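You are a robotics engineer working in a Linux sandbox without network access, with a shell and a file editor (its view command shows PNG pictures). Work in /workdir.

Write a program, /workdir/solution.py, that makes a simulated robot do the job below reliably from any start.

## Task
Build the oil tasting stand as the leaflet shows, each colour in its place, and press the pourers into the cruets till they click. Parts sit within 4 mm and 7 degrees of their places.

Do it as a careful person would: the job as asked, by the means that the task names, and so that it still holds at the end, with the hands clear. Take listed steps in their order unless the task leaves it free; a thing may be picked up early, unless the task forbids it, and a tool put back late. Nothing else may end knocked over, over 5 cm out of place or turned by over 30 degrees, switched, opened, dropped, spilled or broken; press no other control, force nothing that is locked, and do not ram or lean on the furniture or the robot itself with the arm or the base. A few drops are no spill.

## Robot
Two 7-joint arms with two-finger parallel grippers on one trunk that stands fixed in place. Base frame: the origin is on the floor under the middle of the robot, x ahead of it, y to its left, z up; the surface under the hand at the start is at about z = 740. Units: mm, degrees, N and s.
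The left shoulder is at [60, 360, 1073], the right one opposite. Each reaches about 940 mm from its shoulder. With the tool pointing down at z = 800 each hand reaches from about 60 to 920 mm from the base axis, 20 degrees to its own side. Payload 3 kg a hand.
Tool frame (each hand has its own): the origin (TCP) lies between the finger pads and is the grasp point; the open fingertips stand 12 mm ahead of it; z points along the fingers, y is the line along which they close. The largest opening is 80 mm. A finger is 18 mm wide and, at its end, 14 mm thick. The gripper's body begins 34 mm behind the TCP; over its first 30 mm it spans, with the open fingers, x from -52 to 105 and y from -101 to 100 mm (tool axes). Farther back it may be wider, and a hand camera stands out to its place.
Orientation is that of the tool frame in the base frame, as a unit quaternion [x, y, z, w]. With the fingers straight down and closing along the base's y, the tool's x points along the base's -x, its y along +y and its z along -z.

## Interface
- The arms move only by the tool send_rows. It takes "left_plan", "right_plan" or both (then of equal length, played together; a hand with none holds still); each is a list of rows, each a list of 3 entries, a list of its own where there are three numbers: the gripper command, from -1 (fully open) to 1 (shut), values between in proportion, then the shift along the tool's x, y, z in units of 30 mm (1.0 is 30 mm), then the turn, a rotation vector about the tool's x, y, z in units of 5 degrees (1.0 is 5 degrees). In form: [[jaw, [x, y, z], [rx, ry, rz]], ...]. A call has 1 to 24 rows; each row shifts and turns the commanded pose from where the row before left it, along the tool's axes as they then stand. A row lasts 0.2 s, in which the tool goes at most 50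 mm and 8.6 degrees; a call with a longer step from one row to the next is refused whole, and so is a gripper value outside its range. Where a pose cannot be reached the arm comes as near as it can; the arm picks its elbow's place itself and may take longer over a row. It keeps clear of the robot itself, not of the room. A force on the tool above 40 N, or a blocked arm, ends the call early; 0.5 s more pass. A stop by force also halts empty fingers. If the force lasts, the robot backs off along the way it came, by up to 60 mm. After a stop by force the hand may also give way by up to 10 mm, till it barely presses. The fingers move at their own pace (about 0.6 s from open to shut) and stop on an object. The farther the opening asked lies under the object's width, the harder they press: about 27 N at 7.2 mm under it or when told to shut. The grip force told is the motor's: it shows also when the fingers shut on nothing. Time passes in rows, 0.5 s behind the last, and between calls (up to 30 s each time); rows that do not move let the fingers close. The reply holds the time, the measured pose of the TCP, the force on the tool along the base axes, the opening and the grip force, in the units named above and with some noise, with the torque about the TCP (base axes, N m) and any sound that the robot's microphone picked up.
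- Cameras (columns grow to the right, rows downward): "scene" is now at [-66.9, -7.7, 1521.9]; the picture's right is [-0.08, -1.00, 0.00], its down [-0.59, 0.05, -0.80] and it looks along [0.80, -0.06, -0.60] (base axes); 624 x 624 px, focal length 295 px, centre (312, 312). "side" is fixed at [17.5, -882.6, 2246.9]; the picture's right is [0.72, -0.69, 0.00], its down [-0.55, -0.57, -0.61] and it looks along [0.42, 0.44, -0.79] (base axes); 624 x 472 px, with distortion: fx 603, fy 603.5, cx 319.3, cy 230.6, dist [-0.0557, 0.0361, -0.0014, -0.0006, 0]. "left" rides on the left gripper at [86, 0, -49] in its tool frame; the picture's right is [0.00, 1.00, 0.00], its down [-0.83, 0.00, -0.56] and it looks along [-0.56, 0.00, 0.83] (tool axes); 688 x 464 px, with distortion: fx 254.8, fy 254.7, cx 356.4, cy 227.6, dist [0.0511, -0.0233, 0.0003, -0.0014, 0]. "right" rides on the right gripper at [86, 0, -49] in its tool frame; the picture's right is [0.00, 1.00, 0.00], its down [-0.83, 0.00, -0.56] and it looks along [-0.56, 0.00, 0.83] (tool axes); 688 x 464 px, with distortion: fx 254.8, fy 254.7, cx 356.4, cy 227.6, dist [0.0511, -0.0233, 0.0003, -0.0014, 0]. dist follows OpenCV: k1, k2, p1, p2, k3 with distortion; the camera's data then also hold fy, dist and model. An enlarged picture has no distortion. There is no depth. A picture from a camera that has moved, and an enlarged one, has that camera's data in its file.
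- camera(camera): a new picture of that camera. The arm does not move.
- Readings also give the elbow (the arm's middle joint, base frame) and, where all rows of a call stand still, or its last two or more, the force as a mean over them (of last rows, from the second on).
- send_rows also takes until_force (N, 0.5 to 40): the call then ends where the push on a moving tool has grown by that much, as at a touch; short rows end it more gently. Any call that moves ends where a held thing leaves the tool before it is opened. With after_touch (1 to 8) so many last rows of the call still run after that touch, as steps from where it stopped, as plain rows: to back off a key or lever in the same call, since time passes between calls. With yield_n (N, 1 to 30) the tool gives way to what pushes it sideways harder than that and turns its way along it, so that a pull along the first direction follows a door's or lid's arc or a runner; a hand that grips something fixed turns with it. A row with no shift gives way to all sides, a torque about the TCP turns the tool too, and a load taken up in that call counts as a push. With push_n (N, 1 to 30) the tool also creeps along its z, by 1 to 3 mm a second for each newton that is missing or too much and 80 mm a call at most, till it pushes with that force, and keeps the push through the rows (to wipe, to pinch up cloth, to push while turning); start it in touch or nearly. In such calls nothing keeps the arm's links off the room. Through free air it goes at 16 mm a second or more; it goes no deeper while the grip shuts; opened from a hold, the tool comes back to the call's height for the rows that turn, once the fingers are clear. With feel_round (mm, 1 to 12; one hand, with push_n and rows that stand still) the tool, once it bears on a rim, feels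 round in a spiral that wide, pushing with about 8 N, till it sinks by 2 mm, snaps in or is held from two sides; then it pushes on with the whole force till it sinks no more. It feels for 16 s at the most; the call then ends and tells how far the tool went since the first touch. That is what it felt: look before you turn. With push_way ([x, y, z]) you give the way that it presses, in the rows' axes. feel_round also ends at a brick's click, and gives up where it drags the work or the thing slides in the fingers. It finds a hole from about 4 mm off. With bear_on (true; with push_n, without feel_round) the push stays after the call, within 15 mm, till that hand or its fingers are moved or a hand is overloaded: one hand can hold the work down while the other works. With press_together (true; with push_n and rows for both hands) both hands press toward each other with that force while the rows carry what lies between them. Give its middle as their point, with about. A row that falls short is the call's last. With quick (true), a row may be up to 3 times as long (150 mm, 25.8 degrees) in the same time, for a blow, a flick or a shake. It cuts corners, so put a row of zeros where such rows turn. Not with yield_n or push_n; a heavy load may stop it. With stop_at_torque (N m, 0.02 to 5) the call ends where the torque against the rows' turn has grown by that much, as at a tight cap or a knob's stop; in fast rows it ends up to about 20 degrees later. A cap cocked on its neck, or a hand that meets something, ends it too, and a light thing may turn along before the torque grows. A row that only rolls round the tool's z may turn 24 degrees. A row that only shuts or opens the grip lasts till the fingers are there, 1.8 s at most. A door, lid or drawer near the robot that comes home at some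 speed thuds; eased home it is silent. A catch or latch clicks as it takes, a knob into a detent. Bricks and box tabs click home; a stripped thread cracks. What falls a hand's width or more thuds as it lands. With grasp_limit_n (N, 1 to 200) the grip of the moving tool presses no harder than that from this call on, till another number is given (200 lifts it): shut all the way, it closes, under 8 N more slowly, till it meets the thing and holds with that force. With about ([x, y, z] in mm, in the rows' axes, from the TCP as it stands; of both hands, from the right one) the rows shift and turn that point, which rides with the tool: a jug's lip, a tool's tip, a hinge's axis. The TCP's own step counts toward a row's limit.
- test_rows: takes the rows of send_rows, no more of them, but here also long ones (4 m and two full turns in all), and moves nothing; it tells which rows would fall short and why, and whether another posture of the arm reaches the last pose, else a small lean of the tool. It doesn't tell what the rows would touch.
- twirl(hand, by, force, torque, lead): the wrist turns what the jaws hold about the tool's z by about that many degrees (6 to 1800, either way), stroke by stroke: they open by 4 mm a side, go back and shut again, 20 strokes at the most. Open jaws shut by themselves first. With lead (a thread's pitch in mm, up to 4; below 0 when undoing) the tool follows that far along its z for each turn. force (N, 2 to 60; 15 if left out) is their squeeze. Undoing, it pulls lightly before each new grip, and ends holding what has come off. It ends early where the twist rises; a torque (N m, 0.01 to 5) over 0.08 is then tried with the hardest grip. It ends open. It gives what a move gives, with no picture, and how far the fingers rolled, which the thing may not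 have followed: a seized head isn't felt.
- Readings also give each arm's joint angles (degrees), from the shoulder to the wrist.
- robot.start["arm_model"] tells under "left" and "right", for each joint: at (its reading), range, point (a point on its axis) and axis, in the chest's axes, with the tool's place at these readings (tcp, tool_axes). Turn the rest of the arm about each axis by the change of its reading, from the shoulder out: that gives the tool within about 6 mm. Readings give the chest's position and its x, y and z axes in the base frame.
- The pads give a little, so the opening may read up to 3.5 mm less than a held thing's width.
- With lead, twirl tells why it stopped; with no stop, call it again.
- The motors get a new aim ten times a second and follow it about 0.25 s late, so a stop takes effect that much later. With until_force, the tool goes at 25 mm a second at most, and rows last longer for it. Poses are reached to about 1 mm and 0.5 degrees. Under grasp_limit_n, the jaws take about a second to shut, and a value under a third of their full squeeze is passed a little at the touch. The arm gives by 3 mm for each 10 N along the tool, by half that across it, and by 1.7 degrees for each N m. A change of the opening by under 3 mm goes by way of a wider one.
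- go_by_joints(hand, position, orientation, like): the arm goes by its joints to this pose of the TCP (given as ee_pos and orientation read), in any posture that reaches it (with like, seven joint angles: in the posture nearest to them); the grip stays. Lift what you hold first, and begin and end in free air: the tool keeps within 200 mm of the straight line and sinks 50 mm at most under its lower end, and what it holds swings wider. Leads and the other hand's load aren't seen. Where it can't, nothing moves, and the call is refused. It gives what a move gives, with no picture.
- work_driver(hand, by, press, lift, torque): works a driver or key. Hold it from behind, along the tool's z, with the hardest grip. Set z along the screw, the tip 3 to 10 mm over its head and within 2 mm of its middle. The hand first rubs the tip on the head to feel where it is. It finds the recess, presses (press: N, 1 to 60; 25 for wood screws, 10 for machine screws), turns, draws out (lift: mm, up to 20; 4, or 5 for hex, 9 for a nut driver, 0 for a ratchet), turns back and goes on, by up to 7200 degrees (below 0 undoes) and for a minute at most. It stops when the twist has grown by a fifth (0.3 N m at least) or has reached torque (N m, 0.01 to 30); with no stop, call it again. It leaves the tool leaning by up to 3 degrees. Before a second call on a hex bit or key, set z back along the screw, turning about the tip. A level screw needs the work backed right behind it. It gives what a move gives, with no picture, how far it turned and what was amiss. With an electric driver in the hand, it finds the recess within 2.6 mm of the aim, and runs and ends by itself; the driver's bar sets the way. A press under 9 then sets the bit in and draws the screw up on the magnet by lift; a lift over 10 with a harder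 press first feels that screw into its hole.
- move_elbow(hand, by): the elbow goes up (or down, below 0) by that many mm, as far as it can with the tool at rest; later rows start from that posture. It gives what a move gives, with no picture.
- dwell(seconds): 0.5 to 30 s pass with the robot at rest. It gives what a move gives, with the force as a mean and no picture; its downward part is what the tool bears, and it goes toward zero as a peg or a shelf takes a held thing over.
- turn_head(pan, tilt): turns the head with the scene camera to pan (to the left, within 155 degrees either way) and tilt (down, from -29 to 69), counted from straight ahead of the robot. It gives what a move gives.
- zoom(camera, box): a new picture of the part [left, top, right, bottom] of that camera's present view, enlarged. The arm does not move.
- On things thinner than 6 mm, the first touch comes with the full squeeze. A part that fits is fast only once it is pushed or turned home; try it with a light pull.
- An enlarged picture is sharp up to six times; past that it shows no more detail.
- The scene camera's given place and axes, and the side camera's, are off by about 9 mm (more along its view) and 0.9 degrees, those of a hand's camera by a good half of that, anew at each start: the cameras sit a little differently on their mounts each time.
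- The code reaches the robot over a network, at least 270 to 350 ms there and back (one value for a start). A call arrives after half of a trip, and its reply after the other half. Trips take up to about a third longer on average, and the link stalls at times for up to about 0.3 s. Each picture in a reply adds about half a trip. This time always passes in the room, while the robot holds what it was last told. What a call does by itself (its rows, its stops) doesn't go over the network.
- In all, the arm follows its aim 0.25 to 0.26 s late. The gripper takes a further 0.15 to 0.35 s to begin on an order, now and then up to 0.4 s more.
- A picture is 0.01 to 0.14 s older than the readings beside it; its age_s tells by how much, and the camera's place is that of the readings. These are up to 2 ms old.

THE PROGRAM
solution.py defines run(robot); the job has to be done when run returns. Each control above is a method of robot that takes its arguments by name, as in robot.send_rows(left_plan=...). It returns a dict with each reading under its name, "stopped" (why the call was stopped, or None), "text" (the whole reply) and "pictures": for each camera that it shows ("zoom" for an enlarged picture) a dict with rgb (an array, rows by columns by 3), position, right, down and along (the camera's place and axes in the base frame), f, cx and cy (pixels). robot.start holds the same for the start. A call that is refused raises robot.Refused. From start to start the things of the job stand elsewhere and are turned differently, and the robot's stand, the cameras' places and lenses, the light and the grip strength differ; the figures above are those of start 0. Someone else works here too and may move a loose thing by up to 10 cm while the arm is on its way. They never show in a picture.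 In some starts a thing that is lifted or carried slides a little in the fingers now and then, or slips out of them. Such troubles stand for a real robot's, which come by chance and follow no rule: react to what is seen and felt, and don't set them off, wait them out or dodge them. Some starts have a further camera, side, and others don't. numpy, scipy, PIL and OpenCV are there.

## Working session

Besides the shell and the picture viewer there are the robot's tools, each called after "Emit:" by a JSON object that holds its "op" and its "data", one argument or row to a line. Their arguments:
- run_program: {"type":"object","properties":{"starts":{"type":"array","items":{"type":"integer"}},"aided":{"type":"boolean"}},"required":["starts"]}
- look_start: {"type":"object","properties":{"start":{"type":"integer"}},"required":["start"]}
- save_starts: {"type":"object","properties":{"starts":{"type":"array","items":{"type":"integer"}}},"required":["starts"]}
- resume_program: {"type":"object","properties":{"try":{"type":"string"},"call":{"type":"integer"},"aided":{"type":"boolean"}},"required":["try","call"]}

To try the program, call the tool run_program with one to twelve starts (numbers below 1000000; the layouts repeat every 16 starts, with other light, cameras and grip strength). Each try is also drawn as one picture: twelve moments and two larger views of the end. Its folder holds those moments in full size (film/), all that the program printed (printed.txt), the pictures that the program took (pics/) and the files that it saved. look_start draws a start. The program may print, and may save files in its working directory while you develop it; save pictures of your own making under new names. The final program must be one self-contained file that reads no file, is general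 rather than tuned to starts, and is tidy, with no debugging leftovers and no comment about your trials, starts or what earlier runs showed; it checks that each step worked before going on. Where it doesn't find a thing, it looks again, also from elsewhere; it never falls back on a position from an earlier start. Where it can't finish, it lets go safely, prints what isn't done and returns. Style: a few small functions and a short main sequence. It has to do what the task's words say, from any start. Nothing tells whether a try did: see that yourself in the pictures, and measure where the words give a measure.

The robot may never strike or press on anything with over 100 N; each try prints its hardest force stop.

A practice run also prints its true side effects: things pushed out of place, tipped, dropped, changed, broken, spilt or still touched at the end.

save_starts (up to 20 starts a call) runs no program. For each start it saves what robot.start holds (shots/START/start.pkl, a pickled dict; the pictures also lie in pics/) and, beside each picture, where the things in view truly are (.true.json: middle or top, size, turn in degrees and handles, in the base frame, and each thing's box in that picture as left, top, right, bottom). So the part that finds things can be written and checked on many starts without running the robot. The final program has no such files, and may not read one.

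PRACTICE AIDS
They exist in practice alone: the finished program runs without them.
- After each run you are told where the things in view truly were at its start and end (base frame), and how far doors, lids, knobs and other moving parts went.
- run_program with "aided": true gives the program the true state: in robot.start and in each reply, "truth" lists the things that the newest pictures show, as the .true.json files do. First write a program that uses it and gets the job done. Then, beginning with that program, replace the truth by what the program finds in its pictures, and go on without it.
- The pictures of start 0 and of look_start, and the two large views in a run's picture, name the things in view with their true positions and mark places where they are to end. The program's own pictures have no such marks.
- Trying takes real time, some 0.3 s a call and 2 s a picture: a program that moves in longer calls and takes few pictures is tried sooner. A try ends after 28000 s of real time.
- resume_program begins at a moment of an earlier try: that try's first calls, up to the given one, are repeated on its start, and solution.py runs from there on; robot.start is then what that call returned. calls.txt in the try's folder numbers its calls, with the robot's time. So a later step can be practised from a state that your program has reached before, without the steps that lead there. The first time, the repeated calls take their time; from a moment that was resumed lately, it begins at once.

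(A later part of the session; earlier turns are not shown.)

```bash
cd /workdir && cat src/b0_camera.py src/b1_view.py
```

```text
# ---------------------------------------------------------------- cameras

def camera_pose(picture):
    pose = shift(*picture["position"])
    pose[:3, :3] = Rotation.from_matrix(np.c_[picture["right"], picture["down"], picture["along"]]).as_matrix()
    return pose


class Camera:
    """A camera on the head or on a hand, and how far it sits off its given place."""

    def __init__(self, robot, name, picture, arm=None):
        self.robot, self.name, self.arm = robot, name, arm
        self.error, self.white = np.eye(4), None
        self.mount = inv(arm.pose) @ camera_pose(picture) if arm else camera_pose(picture)
        self.f, self.centre = picture["f"], np.array([picture["cx"], picture["cy"]])
        self.size = np.array(picture["rgb"].shape[1::-1])

    def look(self, points=None, margin=0.0):
        """A picture, enlarged to hold the points with a margin round them."""
        low, high = np.zeros(2), self.size
        if points is not None:
            seen = apply(inv((self.arm.pose @ self.mount if self.arm else self.mount) @ self.error), points)
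            depth = np.maximum(seen[:, 2:], 20)
            pixels, border = seen[:, :2] / depth * self.f + self.centre, margin / depth * self.f
            low, high = (pixels - border).min(0), (pixels + border).max(0)
        span = self.size * np.clip(((high - low) / self.size).max(), 1 / 6, 1)
        low = np.clip((low + high - span) / 2, 0, self.size - span)
        reply = self.robot.zoom(camera=self.name, box=[int(v) for v in (*low, *low + span)])
        return View(reply["pictures"]["zoom"], self)


# ---------------------------------------------------------------- seeing

HUES = {"yellow": (38, 64, 0.25), "green": (85, 175, 0.13), "red": (-25, 11, 0.3), "blue": (205, 245, 0.2),
        "oak": (22, 37, 0.3), "walnut": (9, 26, 0.18)}      # least hue, most hue, least saturation
FAINT_EDGE = 0.015
TILE_PRINT = np.array([(-3, y, z) for y in range(-16, 17) for z in range(23, 31)], float)
TABLE = np.array([(x, y) for x in range(480, 1040, 3) for y in range(-640, 640, 3)], float)


def sample(image, pixels):
    flat = pixels.reshape(-1, 2).astype(np.float32)
    padded = np.resize(flat, (len(flat) // 1024 + 1, 1024, 2))
    values = cv2.remap(image, padded, None, cv2.INTER_LINEAR)
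    return values.reshape(-1, *image.shape[2:])[:len(flat)].reshape(*pixels.shape[:-1], *image.shape[2:])


class View:
    """A picture, and the geometry that goes with it."""

    def __init__(self, picture, camera):
        self.camera, self.given = camera, camera_pose(picture)
        self.f, self.centre = picture["f"], np.array([picture["cx"], picture["cy"]]) - 0.5
        self.size = np.array(picture["rgb"].shape[1::-1])
        rgb = cv2.GaussianBlur(picture["rgb"].astype(np.float32), (0, 0), 1.0)
        if camera.white is None:
            grey = rgb[rgb.min(2) > 0.65 * rgb.max(2)]
            camera.white = np.median(grey[grey.sum(1) > np.median(grey.sum(1))], axis=0)
        self.rgb = rgb / camera.white
        light = 8 * (cv2.blur(self.rgb.mean(2), (7, 7))[..., None] + 0.2)
        dx, dy = cv2.Sobel(self.rgb, -1, 1, 0) / light, cv2.Sobel(self.rgb, -1, 0, 1) / light
        self.slopes = np.dstack([(dx * dx).mean(2), (dy * dy).mean(2), (dx * dy).mean(2)])
        xx, yy, xy = cv2.split(self.slopes)
        self.grain = {0: np.dstack([xx - yy, 2 * xy]) / (xx + yy + FAINT_EDGE ** 2)[..., None]}
        self.hand, self.covers = camera.arm.hand() if camera.arm else [], {}

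    @property
    def eye(self):
        return self.given @ self.camera.error

    def project(self, points, eye=None):
        seen = apply(inv(self.eye if eye is None else eye), points)
        return seen[..., :2] / np.maximum(seen[..., 2:], 1) * self.f + self.centre

    def scale(self, point):
        """Pixels to the mm at a point."""
        return self.f / max(apply(inv(self.eye), point)[2], 40)

    def shows(self, points, others):
        """Which points lie in the picture, and not behind the hand or the other things."""
        pixels = self.project(points)
        shown = ((pixels > 3) & (pixels < self.size - 4)).all(1)
        for other in [*self.hand, *others]:
            key = other.shape, other.pose.tobytes()
            if key not in self.covers:
                covered = self.project(apply(other.pose, other.shape.corners))
                self.covers[key] = covered.min(0) - 8, covered.max(0) + 8, inv(other.pose)
            low, high, back = self.covers[key]
            near = shown & ((pixels > low) & (pixels < high)).all(1)
            if near.any():
                shown[near] = ~other.shape.hides(apply(back, self.eye[:3, 3]), apply(back, points[near]), 1.0)
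        return shown

    def outline(self, shape, pose, others):
        """The shape's points that should show as edges, their pixels, and the directions across them."""
        points, along = shape.outline(apply(inv(pose), self.eye[:3, 3]))
        pixels = self.project(apply(pose, points))
        steps = self.project(apply(pose, points + along * 0.1)) - pixels
        depths = apply(inv(self.eye) @ pose, points)[:, 2]
        lengths = np.linalg.norm(steps, axis=1) * depths * self.shows(apply(pose, points), others)
        even = np.diff(np.floor(np.cumsum(lengths) / max(lengths.max(initial=0), 1e-9)), prepend=0) > 0
        return points[even], pixels[even], unit(steps[even])[:, ::-1] * (1, -1)

    def match(self, shape, pose, others, reach):
        """The outline's points, the directions across it, the edges met that way, and how plain they are."""
        points, pixels, across = self.outline(shape, pose, others)
        span = max(reach * self.scale(pose[:3, 3]), 1.5)
        steps = np.arange(-np.ceil(span) - 1, np.ceil(span) + 1.1, 0.5)
        xx, yy, xy = sample(self.slopes, pixels[:, None] + across[:, None] * steps[:, None]).transpose(2, 0, 1)
        a, b = across.T[:, :, None]
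        strength = np.sqrt(np.maximum((a * a - b * b) * (xx - yy) + 4 * a * b * xy, 0))
        before, at, after = strength[:, :-2], strength[:, 1:-1], strength[:, 2:]
        worth = (at >= before) * (at > after) * at / (at + FAINT_EDGE) * np.exp(-0.5 * (steps[1:-1] / span) ** 2)
        best = np.arange(len(points)), worth.argmax(1)
        between_steps = (before - after)[best] / np.minimum((before - 2 * at + after)[best], -1e-9) / 4
        offset = steps[1:-1][best[1]] + np.clip(between_steps, -0.5, 0.5)
        plain = (worth[best] > 0) * at[best] ** 2 / (at[best] ** 2 + FAINT_EDGE ** 2)
        return points, across, pixels + across * offset[:, None], plain

    def misfit(self, match, pose, eye=None):
        """How far each matched point lies from its edge, in shares of what is to be expected."""
        points, across, edges, _ = match
        expected = max(0.25 * self.scale(pose[:3, 3]), 0.4)
        return ((self.project(apply(pose, points), eye) - edges) * across).sum(1) / expected

    def support(self, shape, pose, others=()):
        """The share of the outline that the picture bears out."""
        match = self.match(shape, pose, others, 1.0)
        return (match[3] * np.exp(-(self.misfit(match, pose) / 3) ** 2)).sum() / (len(match[3]) + 10)

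    def mask(self, colour):
        hue, saturation, value = cv2.split(cv2.cvtColor(self.rgb, cv2.COLOR_RGB2HSV))
        if colour == "slate":
            return np.maximum((saturation < 0.4) & (value < 0.45), self.mask("oak"))
        if colour == "steel":
            glinting = cv2.blur(np.linalg.norm(self.grain[0], axis=2), (7, 7)) > 0.3
            return ((saturation < 0.25) & glinting).astype(np.float32)
        low, high, least = HUES[colour]
        return (((hue - low) % 360 < high - low) & (saturation > least)).astype(np.float32)

    def likeness(self, shape, poses, others, blur):
        """For poses close to the first one: how well the outline lies on edges that run its way."""
        points, _, across = self.outline(shape, poses[0], others)
        every = slice(None, None, len(points) // 150 + 1)
        sigma = np.ceil(2 * blur * self.scale(poses[0, :3, 3])) / 2
        if sigma not in self.grain:
            self.grain[sigma] = cv2.GaussianBlur(self.grain[0], (0, 0), sigma)
        a, b = across[every].T
        met = sample(self.grain[sigma], self.project(placed(poses, points[every])))
        return (met * np.c_[a * a - b * b, 2 * a * b]).sum((1, 2)) / (len(a) + 10)


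def placed(poses, points):
    return points @ poses[:, :3, :3].transpose(0, 2, 1) + poses[:, None, :3, 3]


def soften(misfit, weight):
    return np.sign(misfit) * np.sqrt(weight * np.log1p(misfit ** 2))


def best(scored):
    return max(scored, key=lambda one: one[0], default=(0.0, None))


def settle(view, shape, pose, play, others=(), pivot=None):
    """Fits a pose to the edges. The play tells how far it may be off along and about the pivot's axes."""
    pivot, play = pose if pivot is None else pivot, np.array(play, float)
    rest, level = inv(pivot) @ pose, shape.lowest(pose)

    def moved(shares):
        new = pivot @ nudge(shares * play) @ rest
        return new if play[2] else shape.resting(new, level)

    count = min(int(6 * np.prod(1 + play / (1, 1, 1, 2, 2, 2))), 3000)
    tries = np.r_[np.zeros((1, 6)), np.random.default_rng(0).uniform(-1, 1, (count, 6))]
    scores = view.likeness(shape, np.array([moved(t) for t in tries]), others, 0.7)
    shares = tries[(scores * (1 - 0.15 * (tries[:, play > 0] ** 2).mean(1))).argmax()]
    for reach in (2.0, 1.2, 0.8, 0.8):
        match = view.match(shape, moved(shares), others, reach)
        shares = least_squares(lambda s: np.r_[soften(view.misfit(match, moved(s)), match[3]), 2 * s],
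                               shares, max_nfev=12).x
    return moved(shares)


def likeliest(view, shape, cases, others=(), pivot=None):
    """Settles each case, a pose with its play and the doubt in it. Returns the best support, and that fit."""
    fits = [(settle(view, shape, pose, play, others, pivot), doubt) for pose, play, doubt in cases]
    return best((view.support(shape, fit, others) - doubt, fit) for fit, doubt in fits)


def racked(kind, pose):
    return [Thing(kind.rack, pose)] if kind.rack and not fallen(pose) else []


def around(pose, radius):
    return TABLE[np.linalg.norm(TABLE - pose[:2, 3], axis=1) < radius]


def showing(views, shape, pose, others):
    """The views that show a shape, weighted by how well; in all the weights come to nearly 1."""
    shares = {view: view.shows(apply(pose, shape.core), others).mean() for view in views}
    worths = {view: share * min(view.scale(pose[:3, 3]), 2 if view.hand else 0.7)
              for view, share in shares.items() if share > 0.2}
    return {view: worth / (sum(worths.values()) + 0.05) for view, worth in worths.items()}


def colour_masks(views, colour, others):
    """Where each view shows a colour that the other things do not account for."""
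    masks = {view: view.mask(colour) for view in views}
    for view, twin in itertools.product(views, others):
        for box in twin.shape.boxes if twin.colour == colour else []:
            corners = apply(twin.pose, corners_of(box[None]))
            cv2.fillConvexPoly(masks[view], cv2.convexHull(view.project(corners).astype(np.int32)), 0)
    return masks


def guesses(masks, kind, stances, area, others):
    """The few poses, of all stances at all spots of the area, that would best explain the pictures."""
    shape, scored = kind.shape, {}
    blobs = {view: cv2.dilate(mask, np.ones((7, 7))) for view, mask in masks.items()}

    @functools.cache
    def coloured_spots(z):
        spots = np.c_[area, np.full(len(area), z)]
        spots = spots[sum(sample(blob, view.project(spots)) for view, blob in blobs.items()) > 0]
        for other in others:
            spots = spots[box_distances(other.shape.boxes, apply(inv(other.pose), spots)) > 0]
        return spots[:, :2]

    for stance in stances:
        middle = apply(stance, shape.middle)
        spots = coloured_spots(round(middle[2] / 3) * 3)
        poses = np.tile(stance, (len(spots), 1, 1))
        poses[:, :2, 3] += spots - middle[:2]
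        covers = {view: sample(mask, view.project(placed(poses, shape.core))).mean(1) for view, mask in masks.items()}
        most = np.max(list(covers.values()), axis=0)
        order = np.argsort(-most)[:(most > 0.3).sum()]
        patches = (spots[order] // 40) @ (100, 1)
        for patch in list(dict.fromkeys(patches))[:max(500 // len(stances), 3)]:
            near = order[patches == patch]
            beside, scores = [*others, *racked(kind, poses[near[0]])], np.zeros(len(near))
            for view, weight in showing(masks, shape, poses[near[0]], beside).items():
                scores += weight * view.likeness(shape, poses[near], beside, 1.3) * covers[view][near] ** 0.5
            scored[scores.max()] = poses[near[scores.argmax()]]
    return [scored[score] for score in sorted(scored, reverse=True)[:6]]


def by_its_print(view, pose):
    """A fallen tile's pose with its printed face up and its top at the edge that the print is near."""
    def ink(variant):
        return np.sqrt(sample(view.slopes, view.project(apply(variant, TILE_PRINT)))[:, :2].sum(1)).mean()

    middle = shift(*TILE.middle)
    return max((pose @ middle @ turn(x=by) @ inv(middle) for by in (0, 90, 180, 270)), key=ink)


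def fitted(view, kind, pose, others, play):
    """The pose of a part that stands or lies near the given one, fitted to a view. Only a close view tells a height."""
    if not fallen(pose):
        return settle(view, kind.shape, pose, (play, play, 0, 0, 0, kind.yaws.step * play / 6 if kind.yaws else 0), others)
    swing = min(1000 / np.ptp(kind.shape.corners, axis=0).max(), 10)
    rock = swing if kind.yaws else 0
    pivot = shift(*apply(pose, kind.shape.middle)) @ turn(z=heading(pose))
    cases = [(pose, (play, play, 0, 0, 0, swing), 0), (pose, (play, play, 0, rock, swing, swing), 0.1)]
    pose = likeliest(view, kind.shape, cases, others, pivot)[1]
    pose = by_its_print(view, pose) if kind is TILES and lean(pose) > 40 else pose
    cases = [(pose, (2, 2, 0, 0, 0, 2), 0), (pose, (play, play, 5, rock / 2, swing / 2, swing / 2), 0.08)]
    return likeliest(view, kind.shape, cases[:1 + (distance(view.eye, pose) < 220)], others, pivot)[1]


def judge(masks, kind, pose, others, play=3.0):
    """How plainly the pictures show a part near a pose, by its edges and its colour, and where exactly."""
    beside, fits = [*others, *racked(kind, pose)], [(0.0, pose)]
    for view, weight in showing(masks, kind.shape, pose, beside).items():
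        fit = fitted(view, kind, pose, beside, play)
        core = apply(fit, kind.shape.core)
        filled = sample(masks[view], view.project(core))[view.shows(core, beside)]
        coloured = min(2.5 * filled.sum() / (len(filled) + 1), 1)
        fits.append((weight * view.support(kind.shape, fit, beside) * coloured, fit))
    return sum(quality for quality, _ in fits), best(fits)[1]


def find(masks, kind, stances, area, others=()):
    """How plainly the pictures show a part in one of the stances, somewhere in the area, and its pose."""
    return best(judge(masks, kind, pose, others) for pose in guesses(masks, kind, stances, area, others))


def sight_board(view, levels, yaws, area):
    """The board's pose as a view has it whose camera may sit well off its given place, and the support for it."""
    stances = [shift(z=level) @ turn(z=yaw) for level in levels for yaw in yaws]
    poses = guesses({view: view.mask(BASE.colour)}, BASE, stances, area, ())
    return likeliest(view, BOARD, [(pose, (4, 4, 6, 0.7, 0.7, 0.7), 0) for pose in poses])


def calibrate(sightings):
    """From views of the board, each with its rough pose: its true pose, and how the cameras sit on their mounts."""
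    cameras = list({view.camera: None for view, _ in sightings})
    matches = [(view, view.match(BOARD, seen, (), 0.8)) for view, seen in sightings]
    spreads = np.array([(5, 5, 5, 0.5, 0.5, 0.5) if camera.arm else (9, 9, 12, 0.9, 0.9, 0.9) for camera in cameras])

    def unpack(values):
        board = shift(*sightings[-1][1][:3, 3] + values[:3]) @ turn(z=heading(sightings[-1][1]) + values[3])
        return board, dict(zip(cameras, map(nudge, values[4:].reshape(-1, 6) * spreads)))

    def misfits(values):
        board, errors = unpack(values)
        return np.concatenate([view.misfit(match, board, view.given @ errors[view.camera]) * match[3]
                               for view, match in matches] + [values[4:]])

    rough = least_squares(misfits, np.zeros(4 + spreads.size), loss="soft_l1").x
    board, errors = unpack(least_squares(misfits, rough, loss="cauchy").x)
    for camera in cameras:
        camera.error = errors[camera]
    return board


def read_leaflet(view, table):
    """The colours from left to right in the leaflet's plan, and the leaflet's pose; None if the plan is not seen."""
    discs, dark = [], (view.rgb.max(2) < 0.75).astype(np.float32)
    for colour in COLOURS:
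        _, _, boxes, middles = cv2.connectedComponentsWithStats(view.mask(colour).astype(np.uint8))
        discs.append([])
        for (*_, width, height, area), middle in zip(boxes[1:], middles[1:]):
            ray = view.eye[:3, :3] @ np.r_[(middle - view.centre) / view.f, 1]
            place = view.eye[:3, 3] + ray * (table + DISC_HEIGHT - view.eye[2, 3]) / ray[2]
            size = DISC_SIZE * view.scale(place)
            rim = sample(dark, middle + circle(0.75 * size, 0)[:, :2]).mean()
            if 0.7 < width / size < 1.35 and area > 0.65 * width * height > 0.3 * size ** 2 and rim > 0.7:
                discs[-1].append((colour, place))
    for row in itertools.product(*discs):
        colours, places = zip(*sorted(row, key=lambda disc: -disc[1][1]))
        across = (places[0] - places[3]) / 3
        if abs(np.linalg.norm(across) - DISC_PITCH) < 2 and np.abs(np.diff(places, axis=0) + across).max() < 3:
            middle = np.mean(places, axis=0)
            return colours, shift(*middle[:2], table) @ turn(z=np.degrees(np.arctan2(-across[0], across[1])))
    return None
```

```bash
cd /workdir && cat src/d_arm.py src/e_bench.py; cat dev/record.py dev/drop.py
```

```text
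# ---------------------------------------------------------------- the arms

WIDE_OPEN, SHUT = 80.0, 0.0
AT_EASE = [0, 20, 0, 105, 0, 45, -175]      # joint angles: the elbow up, the hand's camera on the far side


class Arm:
    """One arm: what it last read, its camera, and the part that it carries."""

    def __init__(self, robot, side):
        self.robot, self.side, self.outward = robot, side, 1 if side == "left" else -1
        chest = np.array(robot.start["chest position"])
        self.shoulder = chest + (60, 360 * self.outward, 0) @ np.array(robot.start["chest axes"])
        self.rest = shift(*self.shoulder + (660, 70 * self.outward, 30)) @ attitude(0, 10)
        self.opening, self.heard, self.load, self.hold = WIDE_OPEN, "", None, None
        self.read(robot.start)
        self.camera = Camera(robot, side, robot.start["pictures"][side], self)

    def read(self, reply):
        self.pose = shift(*reply[self.side + "_ee_pos"])
        self.pose[:3, :3] = Rotation.from_quat(reply[self.side + "_orientation"]).as_matrix()
        self.gap, self.joints = reply[self.side + "_finger_gap"], reply[self.side + "_joint angles"]
        self.heard += reply.get("heard") or ""
        if self.load:
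            self.load.pose = self.pose @ self.hold

    def carry(self, part, pose):
        """Notes that the part lies in the fingers, at this pose."""
        self.load, self.hold, part.pose = part, inv(self.pose) @ pose, pose

    def hand(self):
        fingers = [Thing(FINGER, self.pose @ turn(z=half) @ shift(y=self.gap / 2)) for half in (0, 180)]
        return [Thing(PALM, self.pose), *fingers]

    def rows(self, poses):
        steps = [inv(a) @ b for a, b in zip([self.pose, *poses], poses)]
        return [[1 - 2 * self.opening / WIDE_OPEN, (step[:3, 3] / 30).tolist(), (rotvec(step) / 5).tolist()]
                for step in steps]

    def reaches(self, *goals):
        """Whether the arm could take the hand through the goals."""
        poses = [pose for a, b in zip((self.pose, *goals), goals) for pose in (*swing_round(self, a, b), b)]
        return "fall short" not in self.robot.test_rows(**{self.side + "_plan": self.rows(poses)})["text"]

    def play(self, poses, **options):
        """Sends the hand through the poses. Returns why it stopped early, or None."""
        rows = self.rows(poses)
        for first in range(0, len(rows), 24):
            reply = self.robot.send_rows(**{self.side + "_plan": rows[first:first + 24]}, **options)
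            self.read(reply)
            if self.load and self.gap < 3:
                lost, self.load = self.load, None
                lost.lose()
                raise Trouble(f"the {lost} is no longer in the fingers")
            if reply["stopped"]:
                return reply["stopped"]
        return None

    def go(self, *goals):
        """Moves through free air by way of the goals, and comes to rest at the last."""
        for _ in range(3):
            legs = [between(a, b, 25 if self.load else 40) + [b] for a, b in zip((self.pose, *goals), goals)]
            stopped = self.play(sum(legs, []) + [goals[-1]])
            if stopped:
                raise Trouble(f"the {self.side} arm was stopped: {stopped}")
            goals = goals[-1:]
            if distance(self.pose, goals[0]) < 2 and angle(self.pose, goals[0]) < 0.9:
                return
        if distance(self.pose, goals[0]) > 6 or angle(self.pose, goals[0]) > 3:
            raise Trouble(f"the {self.side} arm falls short")

    def unwind(self):
        """From high in the air, goes to rest in an easy posture."""
        orientation = Rotation.from_matrix(self.rest[:3, :3]).as_quat().tolist()
        with contextlib.suppress(self.robot.Refused):
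            self.read(self.robot.go_by_joints(hand=self.side, position=self.rest[:3, 3].tolist(),
                                              orientation=orientation, like=AT_EASE))
        self.go(*swing_round(self, self.pose, self.rest), self.rest)

    def slide(self, by, step, **options):
        """Shifts the hand in a straight line. Returns why it stopped early, or None."""
        goal = shift(*by) @ self.pose
        return self.play(between(self.pose, goal, step) + [goal], **options)

    def press(self, force, rows, **options):
        """Pushes straight down."""
        self.play([self.pose] * rows, push_n=force, push_way=(-self.pose[2, :3]).tolist(), **options)

    def grip(self, opening):
        self.opening = min(opening, WIDE_OPEN)
        if opening > SHUT:
            self.load = None
        self.play([self.pose])


# ---------------------------------------------------------------- what stands where

TABLE_HEIGHT = 740.0
SEEN, CLEAR, PLAIN = 0.3, 0.42, 0.55        # how well a thing shows: just enough, fairly, beyond doubt
LEDGES = BOARD_TOP, 17, 39, 84              # heights of what may catch a dropped part: board, rack, dish, rail
BOARD_LOOKS = (-60, 60, 190, 50, 5), (-110, 0, 170, 0, 30), (-130, -20, 130, -25, 50)   # x, y, z, azimuth, pitch
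LOOKOUTS = [(pitch, x, y, 150) for pitch, x in ((30, 740), (0, 600), (50, 880)) for y in (240, 40, 440)]


class Bench:
    """The arms, the head's camera, and what is known of the things on the table."""

    def __init__(self, robot):
        self.arms = [Arm(robot, side) for side in ("left", "right")]
        robot.turn_head(pan=-3, tilt=38)
        self.head = Camera(robot, "scene", robot.camera(camera="scene")["pictures"]["scene"])
        self.table, self.colours, self.step, self.fixtures = TABLE_HEIGHT, None, None, []
        self.rooms = {}                     # the hand's clearance at the poses tried for the next move
        self.board = Thing(BOARD, None, BASE.colour, BASE, 0)
        self.parts = [Thing(kind.shape, None, kind.colour or colour, kind)
                      for kind in STEPS for colour in COLOURS[:len(kind.seats)]]

    def things(self, without=None):
        everything = [self.board, *self.parts, *self.fixtures]
        return [thing for thing in everything if thing.pose is not None and thing is not without]

    def loose(self, kind=None):
        """The parts that are in sight and not built in."""
        return [part for part in self.parts if part.seat is None and part.pose is not None and kind in (None, part.kind)]

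    def missing(self):
        return [part for part in self.parts if part.pose is None]

    def obstacles(self, without=None):
        return np.concatenate([apply(thing.pose, thing.shape.skin) for thing in self.things(without)])

    def gaps(self, points, without=None):
        """How far each point lies from the nearest thing."""
        return np.min([box_distances(thing.shape.boxes, apply(inv(thing.pose), points))
                       for thing in self.things(without)], axis=0)

    def host(self, kind, seat):
        """The thing that takes a part in at this seat."""
        return next(thing for thing in self.things()
                    if thing.kind is kind.host and thing.seat == seat % len(kind.host.seats))

    def place(self, kind, seat):
        host = self.host(kind, seat)
        return host.pose @ inv(host.kind.seats[host.seat]) @ kind.seats[seat]

    def free_seats(self, kind):
        """From right to left."""
        taken = [part.seat for part in self.parts if part.kind is kind]
        return [seat for seat in reversed(range(len(kind.seats))) if seat not in taken]

    def is_ready(self, thing, pose):
        """Whether a thing at this pose stands as it was laid out."""
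        return not fallen(pose) and abs(pose[2, 3] - self.table - thing.kind.stands) < 2

    def note(self, thing, pose):
        """Takes down where a thing was seen. What is built in goes with the board."""
        for part in self.parts if thing is self.board else []:
            if part.seat is not None:
                part.pose = pose @ inv(thing.pose) @ part.pose
        if thing.kind.rack and self.is_ready(thing, pose):
            self.fixtures = [other for other in self.fixtures if distance(other.pose, pose) > 20]
            self.fixtures += racked(thing.kind, pose)
        thing.pose = pose

    def region(self, xs, ys):
        return np.array(list(itertools.product(xs, ys, (self.table, self.table + 120))))


def travel(bench, arm, goal):
    """Takes a hand to the goal, with the other one out of the way."""
    if distance(arm.pose, goal) < 15 and angle(arm.pose, goal) < 12:
        arm.go(goal)
    else:
        park(bench, [other for other in bench.arms if other is not arm])
        arm.go(*route(bench, arm, goal))


def park(bench, arms):
    for arm in arms:
        if distance(arm.pose, arm.rest) > 12:
            arm.go(*route(bench, arm, arm.rest))
            if abs(arm.joints[0]) > 40 or arm.joints[1] < 0:
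                arm.unwind()


def head_views(bench):
    return [bench.head.look(bench.region((520, 1000), ys)) for ys in ((-620, -130), (-260, 200), (80, 520))]


def hand_views(bench, lookouts):
    """Views from the hands, each of a square on the table."""
    for arm, pitch, x, y, half in lookouts:
        with contextlib.suppress(Trouble):
            travel(bench, arm, shift(710, y, bench.table + 270) @ attitude(0, pitch))
            yield arm.camera.look(bench.region((x - half, x + half), (y - half, y + half)))


def get_ready(bench):
    """Turns the hands' cameras to the table, finds the board, and learns from it how the cameras sit."""
    for arm in bench.arms:
        arm.unwind()
    for ys in ((-260, 200), (-620, 520)):
        view = bench.head.look(bench.region((520, 1000), ys))
        support, seen = sight_board(view, bench.table + np.arange(-36, 37, 12), BASE.yaws, TABLE)
        if support > SEEN:
            break
    else:
        raise Trouble("the board is not to be seen")
    sightings = [(view, seen)]
    bench.board.pose = rough = shift(*seen[:2, 3], bench.table) @ turn(z=heading(seen))
    for arm in bench.arms:
        for x, y, z, azimuth, pitch in BOARD_LOOKS:
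            arm.go(rough @ shift(x, y * arm.outward, z) @ attitude(azimuth * arm.outward, pitch))
            view = arm.camera.look()
            support, seen = sight_board(view, bench.table + np.arange(-24, 25, 6),
                                        heading(rough) + np.array((-2, 0, 2)), around(rough, 70))
            LOG('board', None, support, seen, rough)
            sightings += [(view, seen)] if support > SEEN else []
        arm.go(at_height(arm.pose, bench.table + 280), arm.rest)
    if len({view.camera for view, _ in sightings}) < 3:
        raise Trouble("a hand's camera does not show the board")
    bench.board.pose = calibrate(sightings)
    bench.table = bench.board.pose[2, 3]


def ledges(bench, area, part):
    """The levels at which a dropped part may have come to rest, each with the spots of the area that are that high."""
    yield bench.table, area
    for level in bench.table + np.array(LEDGES):
        at, above = (bench.gaps(np.c_[area, np.full(len(area), level + up)], part) for up in (0, 4))
        yield level, area[(at < 8) & (above > np.maximum(at, 0))]
    recesses = [bench.place(kind, seat)[:2, 3] for kind in (TILES, DISHES, POSTS, SIGNS)
                for seat in bench.free_seats(kind)]
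    yield bench.table + SEAT, area[cdist(area, recesses).min(1) < 35]


def searches(bench, masks, part):
    """Ever wider searches for a part. Each gives how plainly it shows, its pose, and the doubt in that search."""
    kind, others, known = part.kind, bench.things(part), part.pose is not None
    standing, doubt = attitudes([0], yaws=kind.yaws or [0]), 0.08 * known
    if known:
        yield *judge(masks, kind, part.pose, others, 6), 0
    stances = [shift(z=bench.table + kind.stands) @ stance for stance in standing]
    yield *find(masks, kind, stances, around(part.pose, 150) if known else TABLE, others), doubt
    if part.last is None:
        return
    for seat in bench.free_seats(kind) if kind is bench.step else []:
        yield *judge(masks, kind, bench.place(kind, seat), others), doubt
    for falls, more in (standing + attitudes([90]), 0.03), (kind.falls, 0.1):
        for level, area in ledges(bench, around(part.pose, 60) if known else around(part.last, 260), part):
            stances = [kind.shape.resting(fall, level) for fall in falls]
            yield *find(masks, kind, stances, area, others), doubt + more


def seek(bench, views, part):
    """How plainly the views show a part, and its pose."""
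    found = 0.0, None
    for quality, pose, doubt in searches(bench, colour_masks(views, part.colour, bench.things(part)), part):
        LOG('fallen', part, quality, pose, None, doubt)
        found = best([found, (quality - doubt, pose)])
        if found[0] > PLAIN:
            break
    return found


def look_again(bench, views, thing):
    """Sees where a thing stands now, be it where it was or near there. Returns whether it was seen."""
    quality, pose = seek(bench, views, thing)
    LOG('pre', thing, quality, pose, thing.pose)
    if quality > SEEN:
        bench.note(thing, pose)
    return quality > SEEN


def search(bench, views):
    """Looks for the missing parts. The plain and tall ones come first, since they may hide or resemble others."""
    found, fresh = {part: seek(bench, views, part) for part in bench.missing()}, True
    while found:
        part = max(found, key=lambda part: (found[part][0] > CLEAR, found[part][0] + part.shape.height / 600))
        (quality, pose), others = found.pop(part), bench.things(part)
        masks = colour_masks(views, part.colour, others)
        if not fresh and (quality < CLEAR or judge(masks, part.kind, pose, others)[0] < quality - 0.1):
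            quality, pose = seek(bench, views, part)
        LOG('search', part, quality, pose, None)
        if quality > SEEN:
            bench.note(part, pose)
            fresh = False


def find_leaflet(bench, views):
    for view in views:
        plan = None if bench.colours else read_leaflet(view, bench.table)
        if plan:
            bench.colours = plan[0]
            bench.fixtures.append(Thing(LEAFLET, plan[1]))


def survey(bench):
    """Reads the leaflet and sees where the loose parts are; while one is missing, it looks from elsewhere too."""
    views = [arm.camera.look() for arm in bench.arms if distance(arm.pose, arm.rest) > 12]
    park(bench, bench.arms)
    views += head_views(bench)
    views += hand_views(bench, [(arm, 40, 770, 320 * arm.outward, 200) for arm in bench.arms])
    for thing in [bench.board, *bench.loose()] if bench.step else []:
        if not look_again(bench, views, thing) and thing is not bench.board:
            thing.lose()
    lasts = [part.last[:2, 3] for part in bench.missing() if part.last is not None]
    lookouts = [(arm, pitch, x, y * arm.outward, half) for pitch, x, y, half in LOOKOUTS for arm in bench.arms]
    lookouts.sort(key=lambda lookout: min((np.linalg.norm(last - lookout[2:4]) for last in lasts), default=0))
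    for more in itertools.chain([None], hand_views(bench, lookouts[:5] if lasts else lookouts)):
        views = [*views[-2:], more] if more else views
        find_leaflet(bench, views)
        search(bench, views)
        if bench.colours and not bench.missing():
            return
    if not bench.colours:
        raise Trouble("the leaflet cannot be read")


import pickle, time, traceback
np.set_printoptions(suppress=True, precision=1, linewidth=170)
NOTES, CPU_LIMIT = [], time.process_time() + 1500
def LOG(tag, thing, value, pose, expected, *more):
    NOTES.append(dict(call=len(REC.log) - 1, tag=tag, name=str(thing), value=value, pose=pose, expected=expected, more=more, state=STATE()))
def STATE():
    b = BENCH[0]
    return dict(table=b.table, colours=b.colours, things=[(t.kind.name if t.kind else [k.name for k in STEPS if k.rack is t.shape], t.colour, t.pose, t.seat) for t in [b.board] + b.parts + b.fixtures],
                cams={c.name: (c.error, c.white) for c in [b.head] + [a.camera for a in b.arms]}, loads={a.side: (b.parts.index(a.load), a.hold) for a in b.arms if a.load})
BENCH = []
_init = Bench.__init__
def _init2(self, robot):
    _init(self, robot); BENCH.append(self)
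Bench.__init__ = _init2
class Recorder:
    def __init__(s, robot):
        s._robot, s.start, s.Refused, s.log, s.tag, s.last = robot, robot.start, robot.Refused, [], None, robot.start
        s.log.append(('start', {}, s.strip(robot.start), None))
    def strip(s, r):
        r = dict(r); r['pictures'] = {k: {a: b for a, b in p.items() if a != 'rgb'} for k, p in r.get('pictures', {}).items()}
        return r
    def __getattr__(s, name):
        def call(**kw):
            if time.process_time() > CPU_LIMIT: raise TimeoutError('CPU watchdog')
            r = getattr(s._robot, name)(**kw)
            s.log.append((name, kw, s.strip(r), s.tag)); s.tag = None
            if 'time_s' in r: s.last = r
            return r
        return call
_run = run
def run(robot):
    global REC
    REC = Recorder(robot); t0 = time.process_time()
    try: _run(REC)
    except Exception: print(traceback.format_exc())
    finally:
        pickle.dump(REC.log, open('log.pkl', 'wb')); pickle.dump(NOTES, open('notes.pkl', 'wb'))
        print('calls', len(REC.log), 'robot time', REC.last.get('time_s'), 'cpu', round(time.process_time() - t0))


# practice only: lets chosen parts go in mid-carry
_go, _build = Arm.go, build
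DROP = dict(rng=None, count={}, at={})
def _go2(self, *goals):
    kind = self.load.kind.name if self.load else None
    if kind and len(goals) > 1:
        if DROP['rng'] is None:
            DROP['rng'] = rng = np.random.default_rng(int(abs(np.sum(REC.start['pictures']['scene']['position'])) * 10) + DROP_SEED)
            DROP['at'] = {k.name: int(rng.integers(len(k.seats))) for k in STEPS if rng.uniform() < DROP_SHARE.get(k.name, 0)}
            print('drops', DROP['at'])
        DROP['count'][kind] = DROP['count'].get(kind, -1) + 1
        if DROP['count'][kind] == DROP['at'].get(kind):
            poses = sum([between(a, b, 25) + [b] for a, b in zip((self.pose, *goals), goals)], []) + [goals[-1]] * 4
            k = int(DROP['rng'].integers(2, len(poses) - 2))
            if k > 20: self.play(poses[:k - 10]); poses = poses[k - 10:]; k = 10
            rows = self.rows(poses[:k + 3])
            for row in rows[k - 1:]: row[0] = 1 - 2 * (self.gap + 10) / 80
            self.read(self.robot.send_rows(**{self.side + '_plan': rows}))
            print('DROP', self.load, len(REC.log), self.load.pose[:3, 3].round())
            self.play([self.pose]); self.play([self.pose])
    _go(self, *goals)
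Arm.go = _go2
def build(bench, kind):
    try: _build(bench, kind)
    except Trouble as e:
        print('FAILED', e)
        if kind not in (TILES, DISHES) and not (kind is CRUETS and len(bench.free_seats(kind)) == 1): raise
        for seat in bench.free_seats(kind):
            part = next(p for p in bench.parts if p.kind is kind and p.seat is None and seat in own_seats(bench, p))
            if part.pose is None: part.pose = shift(300, 0, 0)
            part.seat = seat
        if kind is CRUETS:
            part = bench.loose(POURERS)[-1]; part.seat = seat
```

```bash
cd /workdir && cat dev/notes.py dev/ed.py; cat dev/t_fall.py; ls dev runs
```

```text
from offline import *
import functools
def LOG(*a): pass
@functools.lru_cache(16)
def notes(n): return pickle.load(open(rundir(n)+'/notes.pkl','rb'))
KINDS={k.name:k for k in STEPS+(BASE,)}
def true_of(n,e):
    L=load(n); c=e['call']; kind=e['name'].split()[-1]; ref=e['pose'] if e['pose'] is not None else e['expected']
    if kind not in SH or kind=='pourer' or ref is None or L[c][0]!='zoom': return None
    T=[t for t in L[c][2].get('truth',[]) if t['name'].endswith(kind)]
    return min(T,key=lambda t:distance(tpose(t),ref),default=None)
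def f(a,d=1): return '('+' '.join(f'{x:.{d}f}' for x in np.ravel(a))+')'
def line(n,e):
    s=f"{e['call']} {e['tag']} {e['name']} {f(e['value'],2) if np.any(e['value']) else ''}"
    if e['pose'] is not None:
        s+=' d'+f((e['pose']-e['expected'])[:3,3])+' r'+f(rotvec(e['pose']@inv(e['expected']))) if e['expected'] is not None else f(e['pose'][:3,3],0)
    t=true_of(n,e) if e['tag'] in('pre','hold','after','nb') else None
    if t and e['pose'] is not None: s+=' vsT'+f((e['pose']-tpose(t))[:3,3])+(f" tilt{t['tilt']}" if t['tilt'] else '')
    return s+' '+' '.join(str(m) for m in e['more'])
def tell(n,a=0,b=9999,tags=None,name=''):
    for e in notes(n):
        if a<=e['call']<=b and (tags is None and e['tag']!='nb' or tags and e['tag'] in tags) and name in e['name']: print(line(n,e))
def restore(n,e):
    """A Bench as it was at a note, and the rig to rebuild views."""
    r=Rig(n); st=e['state']; b=Bench.__new__(Bench); b.arms=list(r.arms.values()); b.head=r.cams['scene']; b.table,b.colours=st['table'],st['colours']
    for k,c in r.cams.items(): c.error,c.white=st['cams'][k]
    th=[Thing(KINDS[k].shape,p,c,KINDS[k],s) if isinstance(k,str) else Thing(KINDS[k[0]].rack if k else LEAFLET,p) for k,c,p,s in st['things']]
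    b.board,b.parts,b.fixtures=th[0],th[1:21],th[21:]
    j=e['call']
    while 'left_ee_pos' not in r.L[j][2]: j-=1
    for a in b.arms:
        a.read(r.L[j][2])
        if a.side in st['loads']: a.load,a.hold=b.parts[st['loads'][a.side][0]],st['loads'][a.side][1]
    b.rig=r; return b
def note_at(n,call,tag=None): return [e for e in notes(n) if e['call']==call and tag in(None,e['tag'])][-1]
def overlay(n,call,tag=None):
    b=restore(n,note_at(n,call,tag)); v=b.rig.view(call); im=(v.rgb*170).clip(0,255).astype(np.uint8)[:,:,::-1].copy()
    for t in b.things():
        if t.kind:
            for p in v.outline(t.shape,t.pose,b.things(t))[1]: cv2.circle(im,tuple((p*16).round().astype(int).tolist()),14,(255,0,255),-1,cv2.LINE_AA,4)
    return im
def moved(n):
    """Loose things whose true place changed on the table."""
    seen=[]
    for i,l in enumerate(load(n)):
        for t in l[2].get('truth',[]) if l[0] in('zoom','start','camera') else []:
            c=np.array(t['centre']); onboard=610<c[0]<830 and -240<c[1]<140
            if t['foot_top_z'][0]<755 and not onboard and not any(nm==t['name'] and np.linalg.norm(c-p)<3 for nm,p in seen):
                seen.append((t['name'],c))
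                if i>36: print('  new at',i,t['name'],c,'tilt',t['tilt'],'| plans',[(e['call'],e['name']) for e in notes(n) if e['tag']=='plan' and e['call']<=i][-2:])
def digest(n):
    """One short line for each put-in: what was not plain."""
    out=[]; cur=''
    for e in notes(n):
        t=e['tag']; d=(e['pose']-e['expected'])[:3,3] if e['pose'] is not None and e['expected'] is not None else None
        if t=='plan': out.append(cur); w=e['name'].split(); cur=f"{e['call']}:{w[0][0]}{w[1][:2]}{e['more'][0][0].upper()}"
        if t=='hold' and (np.linalg.norm(d)>2.5 or angle(e['pose'],e['expected'])>2.5 or e['value'][0]<.42): cur+=f" hold{e['value'][0]:.2f}{f(d,0)}{angle(e['pose'],e['expected']):.0f}"
        if t=='host' and (np.linalg.norm(d)>2.5 or e['value']<.42): cur+=f" host{e['value']:.2f}{f(d[:2],0)}"
        if t in('lowered','felt','yield','pressed') and (d[2]>1.5 or t!='lowered'): cur+=f" {t[0]}{d[2]:.1f}"
        if t=='after' and (e['value']<.42 or np.linalg.norm(d)>2.5 or ('pourer' in e['name'])!=('snap' in e['more'][0])): cur+=f" after{e['value']:.2f}{f(d[:2],0)}'{e['more'][0]}'"
        if t in('gone','unseen','seated?'): cur+=f" {t}[{e['name']} {e['value']:.2f}]"
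        if t=='pre' and (e['value']<.45 or np.linalg.norm(d if d is not None else 9)>5) and cur.count(' ')==0: cur+=f" pre{e['value']:.2f}"
        if t=='trouble': cur+=' TROUBLE'
    print(n[1],' | '.join(c for c in out+[cur] if ' ' in c))
if __name__=='__main__': exec(sys.argv[1])
def edit(name, *pairs):
    f=f'/workdir/src/{name}.py' if '/' not in name else name
    s=open(f).read()
    for a,b in pairs:
        assert s.count(a)==1,(name,a,s.count(a))
        s=s.replace(a,b)
    open(f,'w').write(s)
def between(name,a,b,new):
    f=f'/workdir/src/{name}.py'; s=open(f).read(); i=s.index(a); j=s.index(b,i) if b else len(s)
    open(f,'w').write(s[:i]+new+s[j:])
"""Dry run of the recovery of fallen parts."""
from t_plan import *
name=sys.argv[1]; rng=np.random.default_rng(int(sys.argv[3]) if len(sys.argv)>3 else 0)
kind=next(k for k in STEPS if k.name==name)
for trial in range(int(sys.argv[2])):
    s=int(rng.integers(16)); b=fake(s); b.step=kind
    for k in STEPS:
        n=len(k.seats) if k is not kind else int(rng.integers(len(k.seats)))
        for seat in b.free_seats(k)[:n]:
            q=next(q for q in b.loose(k) if seat in own_seats(b,q)); q.pose,q.seat=b.place(k,seat),seat
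        if k is kind: break
    seat=b.free_seats(kind)[0]; q=next(q for q in b.loose(kind) if seat in own_seats(b,q)); a,g=q.pose[:2,3],b.place(kind,seat)[:2,3]
    while True:
        u=np.clip(rng.uniform(-2,3),0,1); xy=a+(g-a)*u+rng.normal(0,35+20*u,2); rest=turn(z=rng.uniform(-180,180))@LYING
        on=abs(xy[0]-720)<94 and abs(xy[1]+50)<180
        pose=q.shape.resting(shift(*xy-apply(rest,q.shape.middle)[:2])@rest,740+24*on)
        if b.gaps(apply(pose,q.shape.skin),q).min()>0.5: break
    q.pose=pose; t0=time.time(); out=f'L{s} seat{seat} at{xy.round()} h{heading(pose):.0f} {"board" if on else "table"}:'
    try:
        for i in range(6):
            before=q.pose; r=act(b,kind,True); out+=r if q.pose is not before else ' (other)'
            if q.seat is not None: break
    except Trouble as e: out+=f' TROUBLE {e}'
    print('OK ' if q.seat is not None else 'BAD',round(time.time()-t0),out,flush=True)
dev:
aided.py
cal_1.pkl
cal_12.pkl
cal_18.pkl
cal_21.pkl
cal_3.pkl
cal_41.pkl
cal_46.pkl
cal_7.pkl
colstats.py
drop.py
ed.py
exp1.py
exp2.py
exp3.py
exp4.py
notes.py
offline.py
record.py
t_aim.py
t_bias.py
t_bias2.py
t_bias3.py
t_cal.py
t_cal2.py
t_cal3.py
t_cruet.py
t_dims.py
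t_dims2.py
t_drop.py
t_fall.py
t_false.py
t_hold.py
t_leaf.py
t_leaf2.py
t_mask.py
t_oak.py
t_parts.py
t_plan.py
t_pre.py
t_seek.py
t_sign.py
t_slips.py
t_small.py
t_survey.py
t_tmp.py
t_track.py
t_wrist.py

runs:
002_start0
003_start0
004_start0
006_start0
007_start0
008_start0
008_start16
009_start1
009_start12
009_start18
009_start21
009_start3
009_start41
009_start46
009_start7
010_start0
010_start17
010_start35
010_start52
011_start0
011_start17
011_start35
011_start52
012_start100
012_start101
012_start102
012_start103
012_start104
012_start105
012_start106
012_start107
013_start128
013_start129
013_start130
013_start133
013_start135
013_start142
013_start200
013_start201
014_start0
015_start300
015_start301
015_start302
015_start303
015_start304
015_start305
015_start306
015_start307
016_start400
016_start401
016_start402
016_start403
016_start404
016_start405
016_start406
016_start407
016_start408
016_start409
016_start410
016_start411
keep_012.py
src_013
src_015
```

View /workdir/start0/pics/000_scene.png

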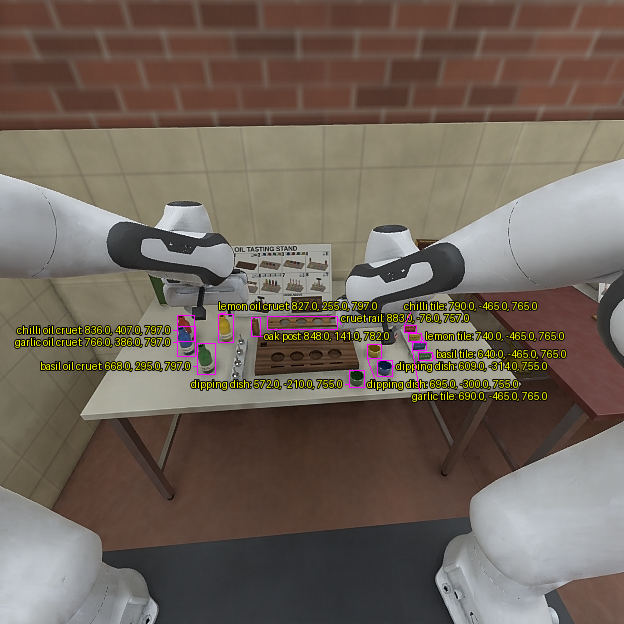

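```bash
cd /workdir && cp -r src runs/src_016 && cat dev/offline.py dev/t_plan.py; ls runs/016_start400 runs/016_start400/film
```

```text
import sys; sys.path.insert(0,'/workdir')
from lg import *
def source(*names): return ''.join(open(f'/workdir/src/{n}.py').read() for n in names)
def picture(n,i):
    p=dict(next(iter(load(n)[i][2]['pictures'].values()))); p['rgb']=cv2.imread(picfile(n,i))[:,:,::-1].copy(); return p
STARTS9=[(9,s) for s in (1,18,3,21,7,41,12,46)]
import os,time
exec(source(*sorted(f[:-3] for f in os.listdir('/workdir/src') if f.endswith('.py'))))
class Rig:
    """Rebuilds cameras and views from a log."""
    def __init__(s,n):
        s.n=n; s.L=load(n)
        class R: start=dict(s.L[0][2],pictures={k:dict(v,rgb=np.zeros((464,688,3) if k!='scene' else (624,624,3))) for k,v in s.L[0][2]['pictures'].items()})
        s.arms={k:Arm(R,k) for k in('left','right')}; s.cams={k:a.camera for k,a in s.arms.items()}
        s.cams['scene']=Camera(R,'scene',R.start['pictures']['scene'])
    def view(s,i):
        cam=s.L[i][1]['camera']
        if cam!='scene':
            j=i
            while cam+'_ee_pos' not in s.L[j][2]: j-=1
            s.arms[cam].read(s.L[j][2])
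        return View(picture(s.n,i),s.cams[cam])
def draw(view,items,out=None,others=()):
    im=(view.rgb*170).clip(0,255).astype(np.uint8)[:,:,::-1].copy()
    for shape,pose,*c in items:
        for p in view.outline(shape,pose,others)[1]: cv2.circle(im,tuple((p*16).round().astype(int).tolist()),12,c[0] if c else (255,0,255),-1,cv2.LINE_AA,4)
    if out: cv2.imwrite(out,im)
    return im
def sheet(ims,cols=4,scale=.7):
    for k,im in enumerate(ims): cv2.imwrite(f'v/s{k}.png',im)
    montage([f'v/s{k}.png' for k in range(len(ims))],'v/a.png',cols,scale)
def six(p): return np.r_[p[:3,3],rotvec(p)].round(2)
np.set_printoptions(precision=2)
SH=dict(tile=TILE,dish=DISH,post=POST,rail=RAIL,cruet=CRUET,sign=SIGN,pourer=POURER)
def tshape(t): return SH[t['name'].split()[-1]]
def tpose(t): return shift(*t['centre'][:2],t['foot_top_z'][0])@turn(z=t['yaw']+90)
COL=dict(lemon='yellow',basil='green',chilli='red',garlic='blue')
B=Thing(BOARD,None,'walnut',BASE)
def calibrated(n,scene_idx=None):
    r=Rig(n); S=[r.view(i) for i in tagged(n,lambda t:t['tag']=='survey')[:4]]
    q,b=find(S[:1],B,740); out=[q]
    q,b=find(S[2:3],B,740); out.append(q); sights=[(S[2],b)]
    for i in tagged(n,lambda t:t['tag']=='board'):
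        v=r.view(i); q,b=find([v],B,740); sights.append((v,b)); out.append(q)
    r.board=calibrate(sights); r.S=S; r.q=np.array(out); r.sights=sights
    return r
import pickle
def cached(n):
    """Views of a run-9 start with a stored calibration."""
    f=f'/workdir/dev/cal_{n[1]}.pkl'
    if not os.path.exists(f):
        r=calibrated(n); pickle.dump((r.board,{k:(c.error,c.white) for k,c in r.cams.items()}),open(f,'wb'))
    r=Rig(n); r.board,cal=pickle.load(open(f,'rb'))
    for k,c in r.cams.items(): c.error,c.white=cal[k]
    r.V=[r.view(i) for i in tagged(n,lambda t:t['tag']=='survey')[1:4]+tagged(n,lambda t:t['tag']=='over')]
    r.T={(t['name'],round(t['centre'][0]/20),round(t['centre'][1]/20)):t for l in r.L for t in l[2].get('truth',[])}.values()
    return r
"""Kinematic dry run of the planner on true layouts."""
from offline import *
import json
def LOG(*a): pass
def layout(s):
    seen={}
    for f in glob.glob(f'/workdir/shots/{s}/pics/*.true.json'):
        j=json.load(open(f)); j=j if isinstance(j,list) else j.get('things',j)
        for t in j: seen[(t['name'],tuple(np.round(t['centre'][:2])))]=t
    return list(seen.values())
def fake(s):
    st=pickle.load(open(f'/workdir/shots/{s}/start.pkl','rb'))
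    class R:
        start=st
        def turn_head(**k): pass
        def camera(**k): return st
        def test_rows(**k): return dict(text='')
    b=Bench(R); b.set_aside=[]; b.colours=COLOURS; b.board.pose=shift(720,-50,740); T=layout(s)
    b.fixtures.append(Thing(LEAFLET,shift(975,-100,740)))
    for k,p in enumerate(b.parts):
        if p.kind is POURERS: pose=shift(610+56.67*(k%4),190,758)
        elif p.kind is TILES: pose=shift(640+50*((k+s)%4),-465,745)
        else: t=next(t for t in T if t['name'].endswith(p.kind.name) and COL.get(t['name'].split()[0],p.colour)==p.colour and not t.get('used')); t['used']=1; pose=tpose(t)
        b.note(p,pose if p.kind.yaws else shift(*pose[:3,3]))
    for a in b.arms:
        a.pose=a.rest; a.corners=0; a.joints=AT_EASE
        def go(*g,a=a):
            a.corners=max(a.corners,len(g)); a.top=max(p[2,3] for p in g); a.pose=g[-1]
        a.go=go
    return b
def act(b,kind,always=False):
    p=choose(b,kind); a=p.arm; a.corners=0; was=p.part.pose
    a.opening=a.gap=p.grip.opening; take,off=taking(p.part,p.part.pose,p.grip,p.hand)
    travel(b,a,shift(*off)@take); a.opening=0; a.gap=p.grip.width; a.carry(p.part,a.pose@inv(p.hand))
    goal=target(b,p); b.set_aside+=[p.part]*(p.seat is None); travel(b,a,shift(z=kind.entry+10 if p.spot is None else 35)@goal@p.hand); a.load=None
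    p.part.pose,p.part.seat=goal,p.seat; a.pose=shift(*way_off(p.part,goal,goal@p.hand))@goal@p.hand; a.opening=a.gap=p.grip.width+8
    if always or p.cost>9+9*(kind is SIGNS) or p.seat is None or a.corners>3:
        return f" [{p.seat}{a.side[0]}{was[:2,3].round()}{np.r_[p.spot[:2,3],heading(p.spot),lean(p.spot)].round() if p.seat is None else ''} c{p.cost:.0f} az{wrap(heading(take)+180):.0f}>{wrap(heading(goal@p.hand)+180):.0f} p{180-lean(take):.0f}>{180-lean(goal@p.hand):.0f} g{kind.grips.index(p.grip)}{' SIDE' if a.corners>3 else ''} z{a.top:.0f}]"
    return ''
def dry(b,always=False):
    out=''
    for kind in STEPS:
        out+=f' {kind.name[:3]}:'
        while b.loose(kind):
            assert len(b.set_aside)<5
            try: out+=act(b,kind,always)
            except Trouble as e:
                out+=f' TROUBLE {e} {[(str(q),q.pose[:2,3].round()) for q in b.loose(kind)]}'
                for q,i in zip(b.loose(kind),b.free_seats(kind)): q.pose,q.seat=b.place(kind,i),i
                for a in b.arms: a.pose=a.rest; a.load=None
    return out
if __name__=='__main__':
    for s in map(int,sys.argv[1:]):
        t0=time.time(); o=dry(fake(s),len(sys.argv)==2); print(s,round(time.time()-t0),o,flush=True)
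runs/016_start400:
calls.txt
film
film.png
log.pkl
notes.pkl
pics
printed.txt
solution.py

runs/016_start400/film:
00_0s.png
01_24s.png
02_72s.png
03_121s.png
04_153s.png
05_196s.png
06_273s.png
07_339s.png
08_422s.png
09_527s.png
10_720s.png
11_867s.png
```

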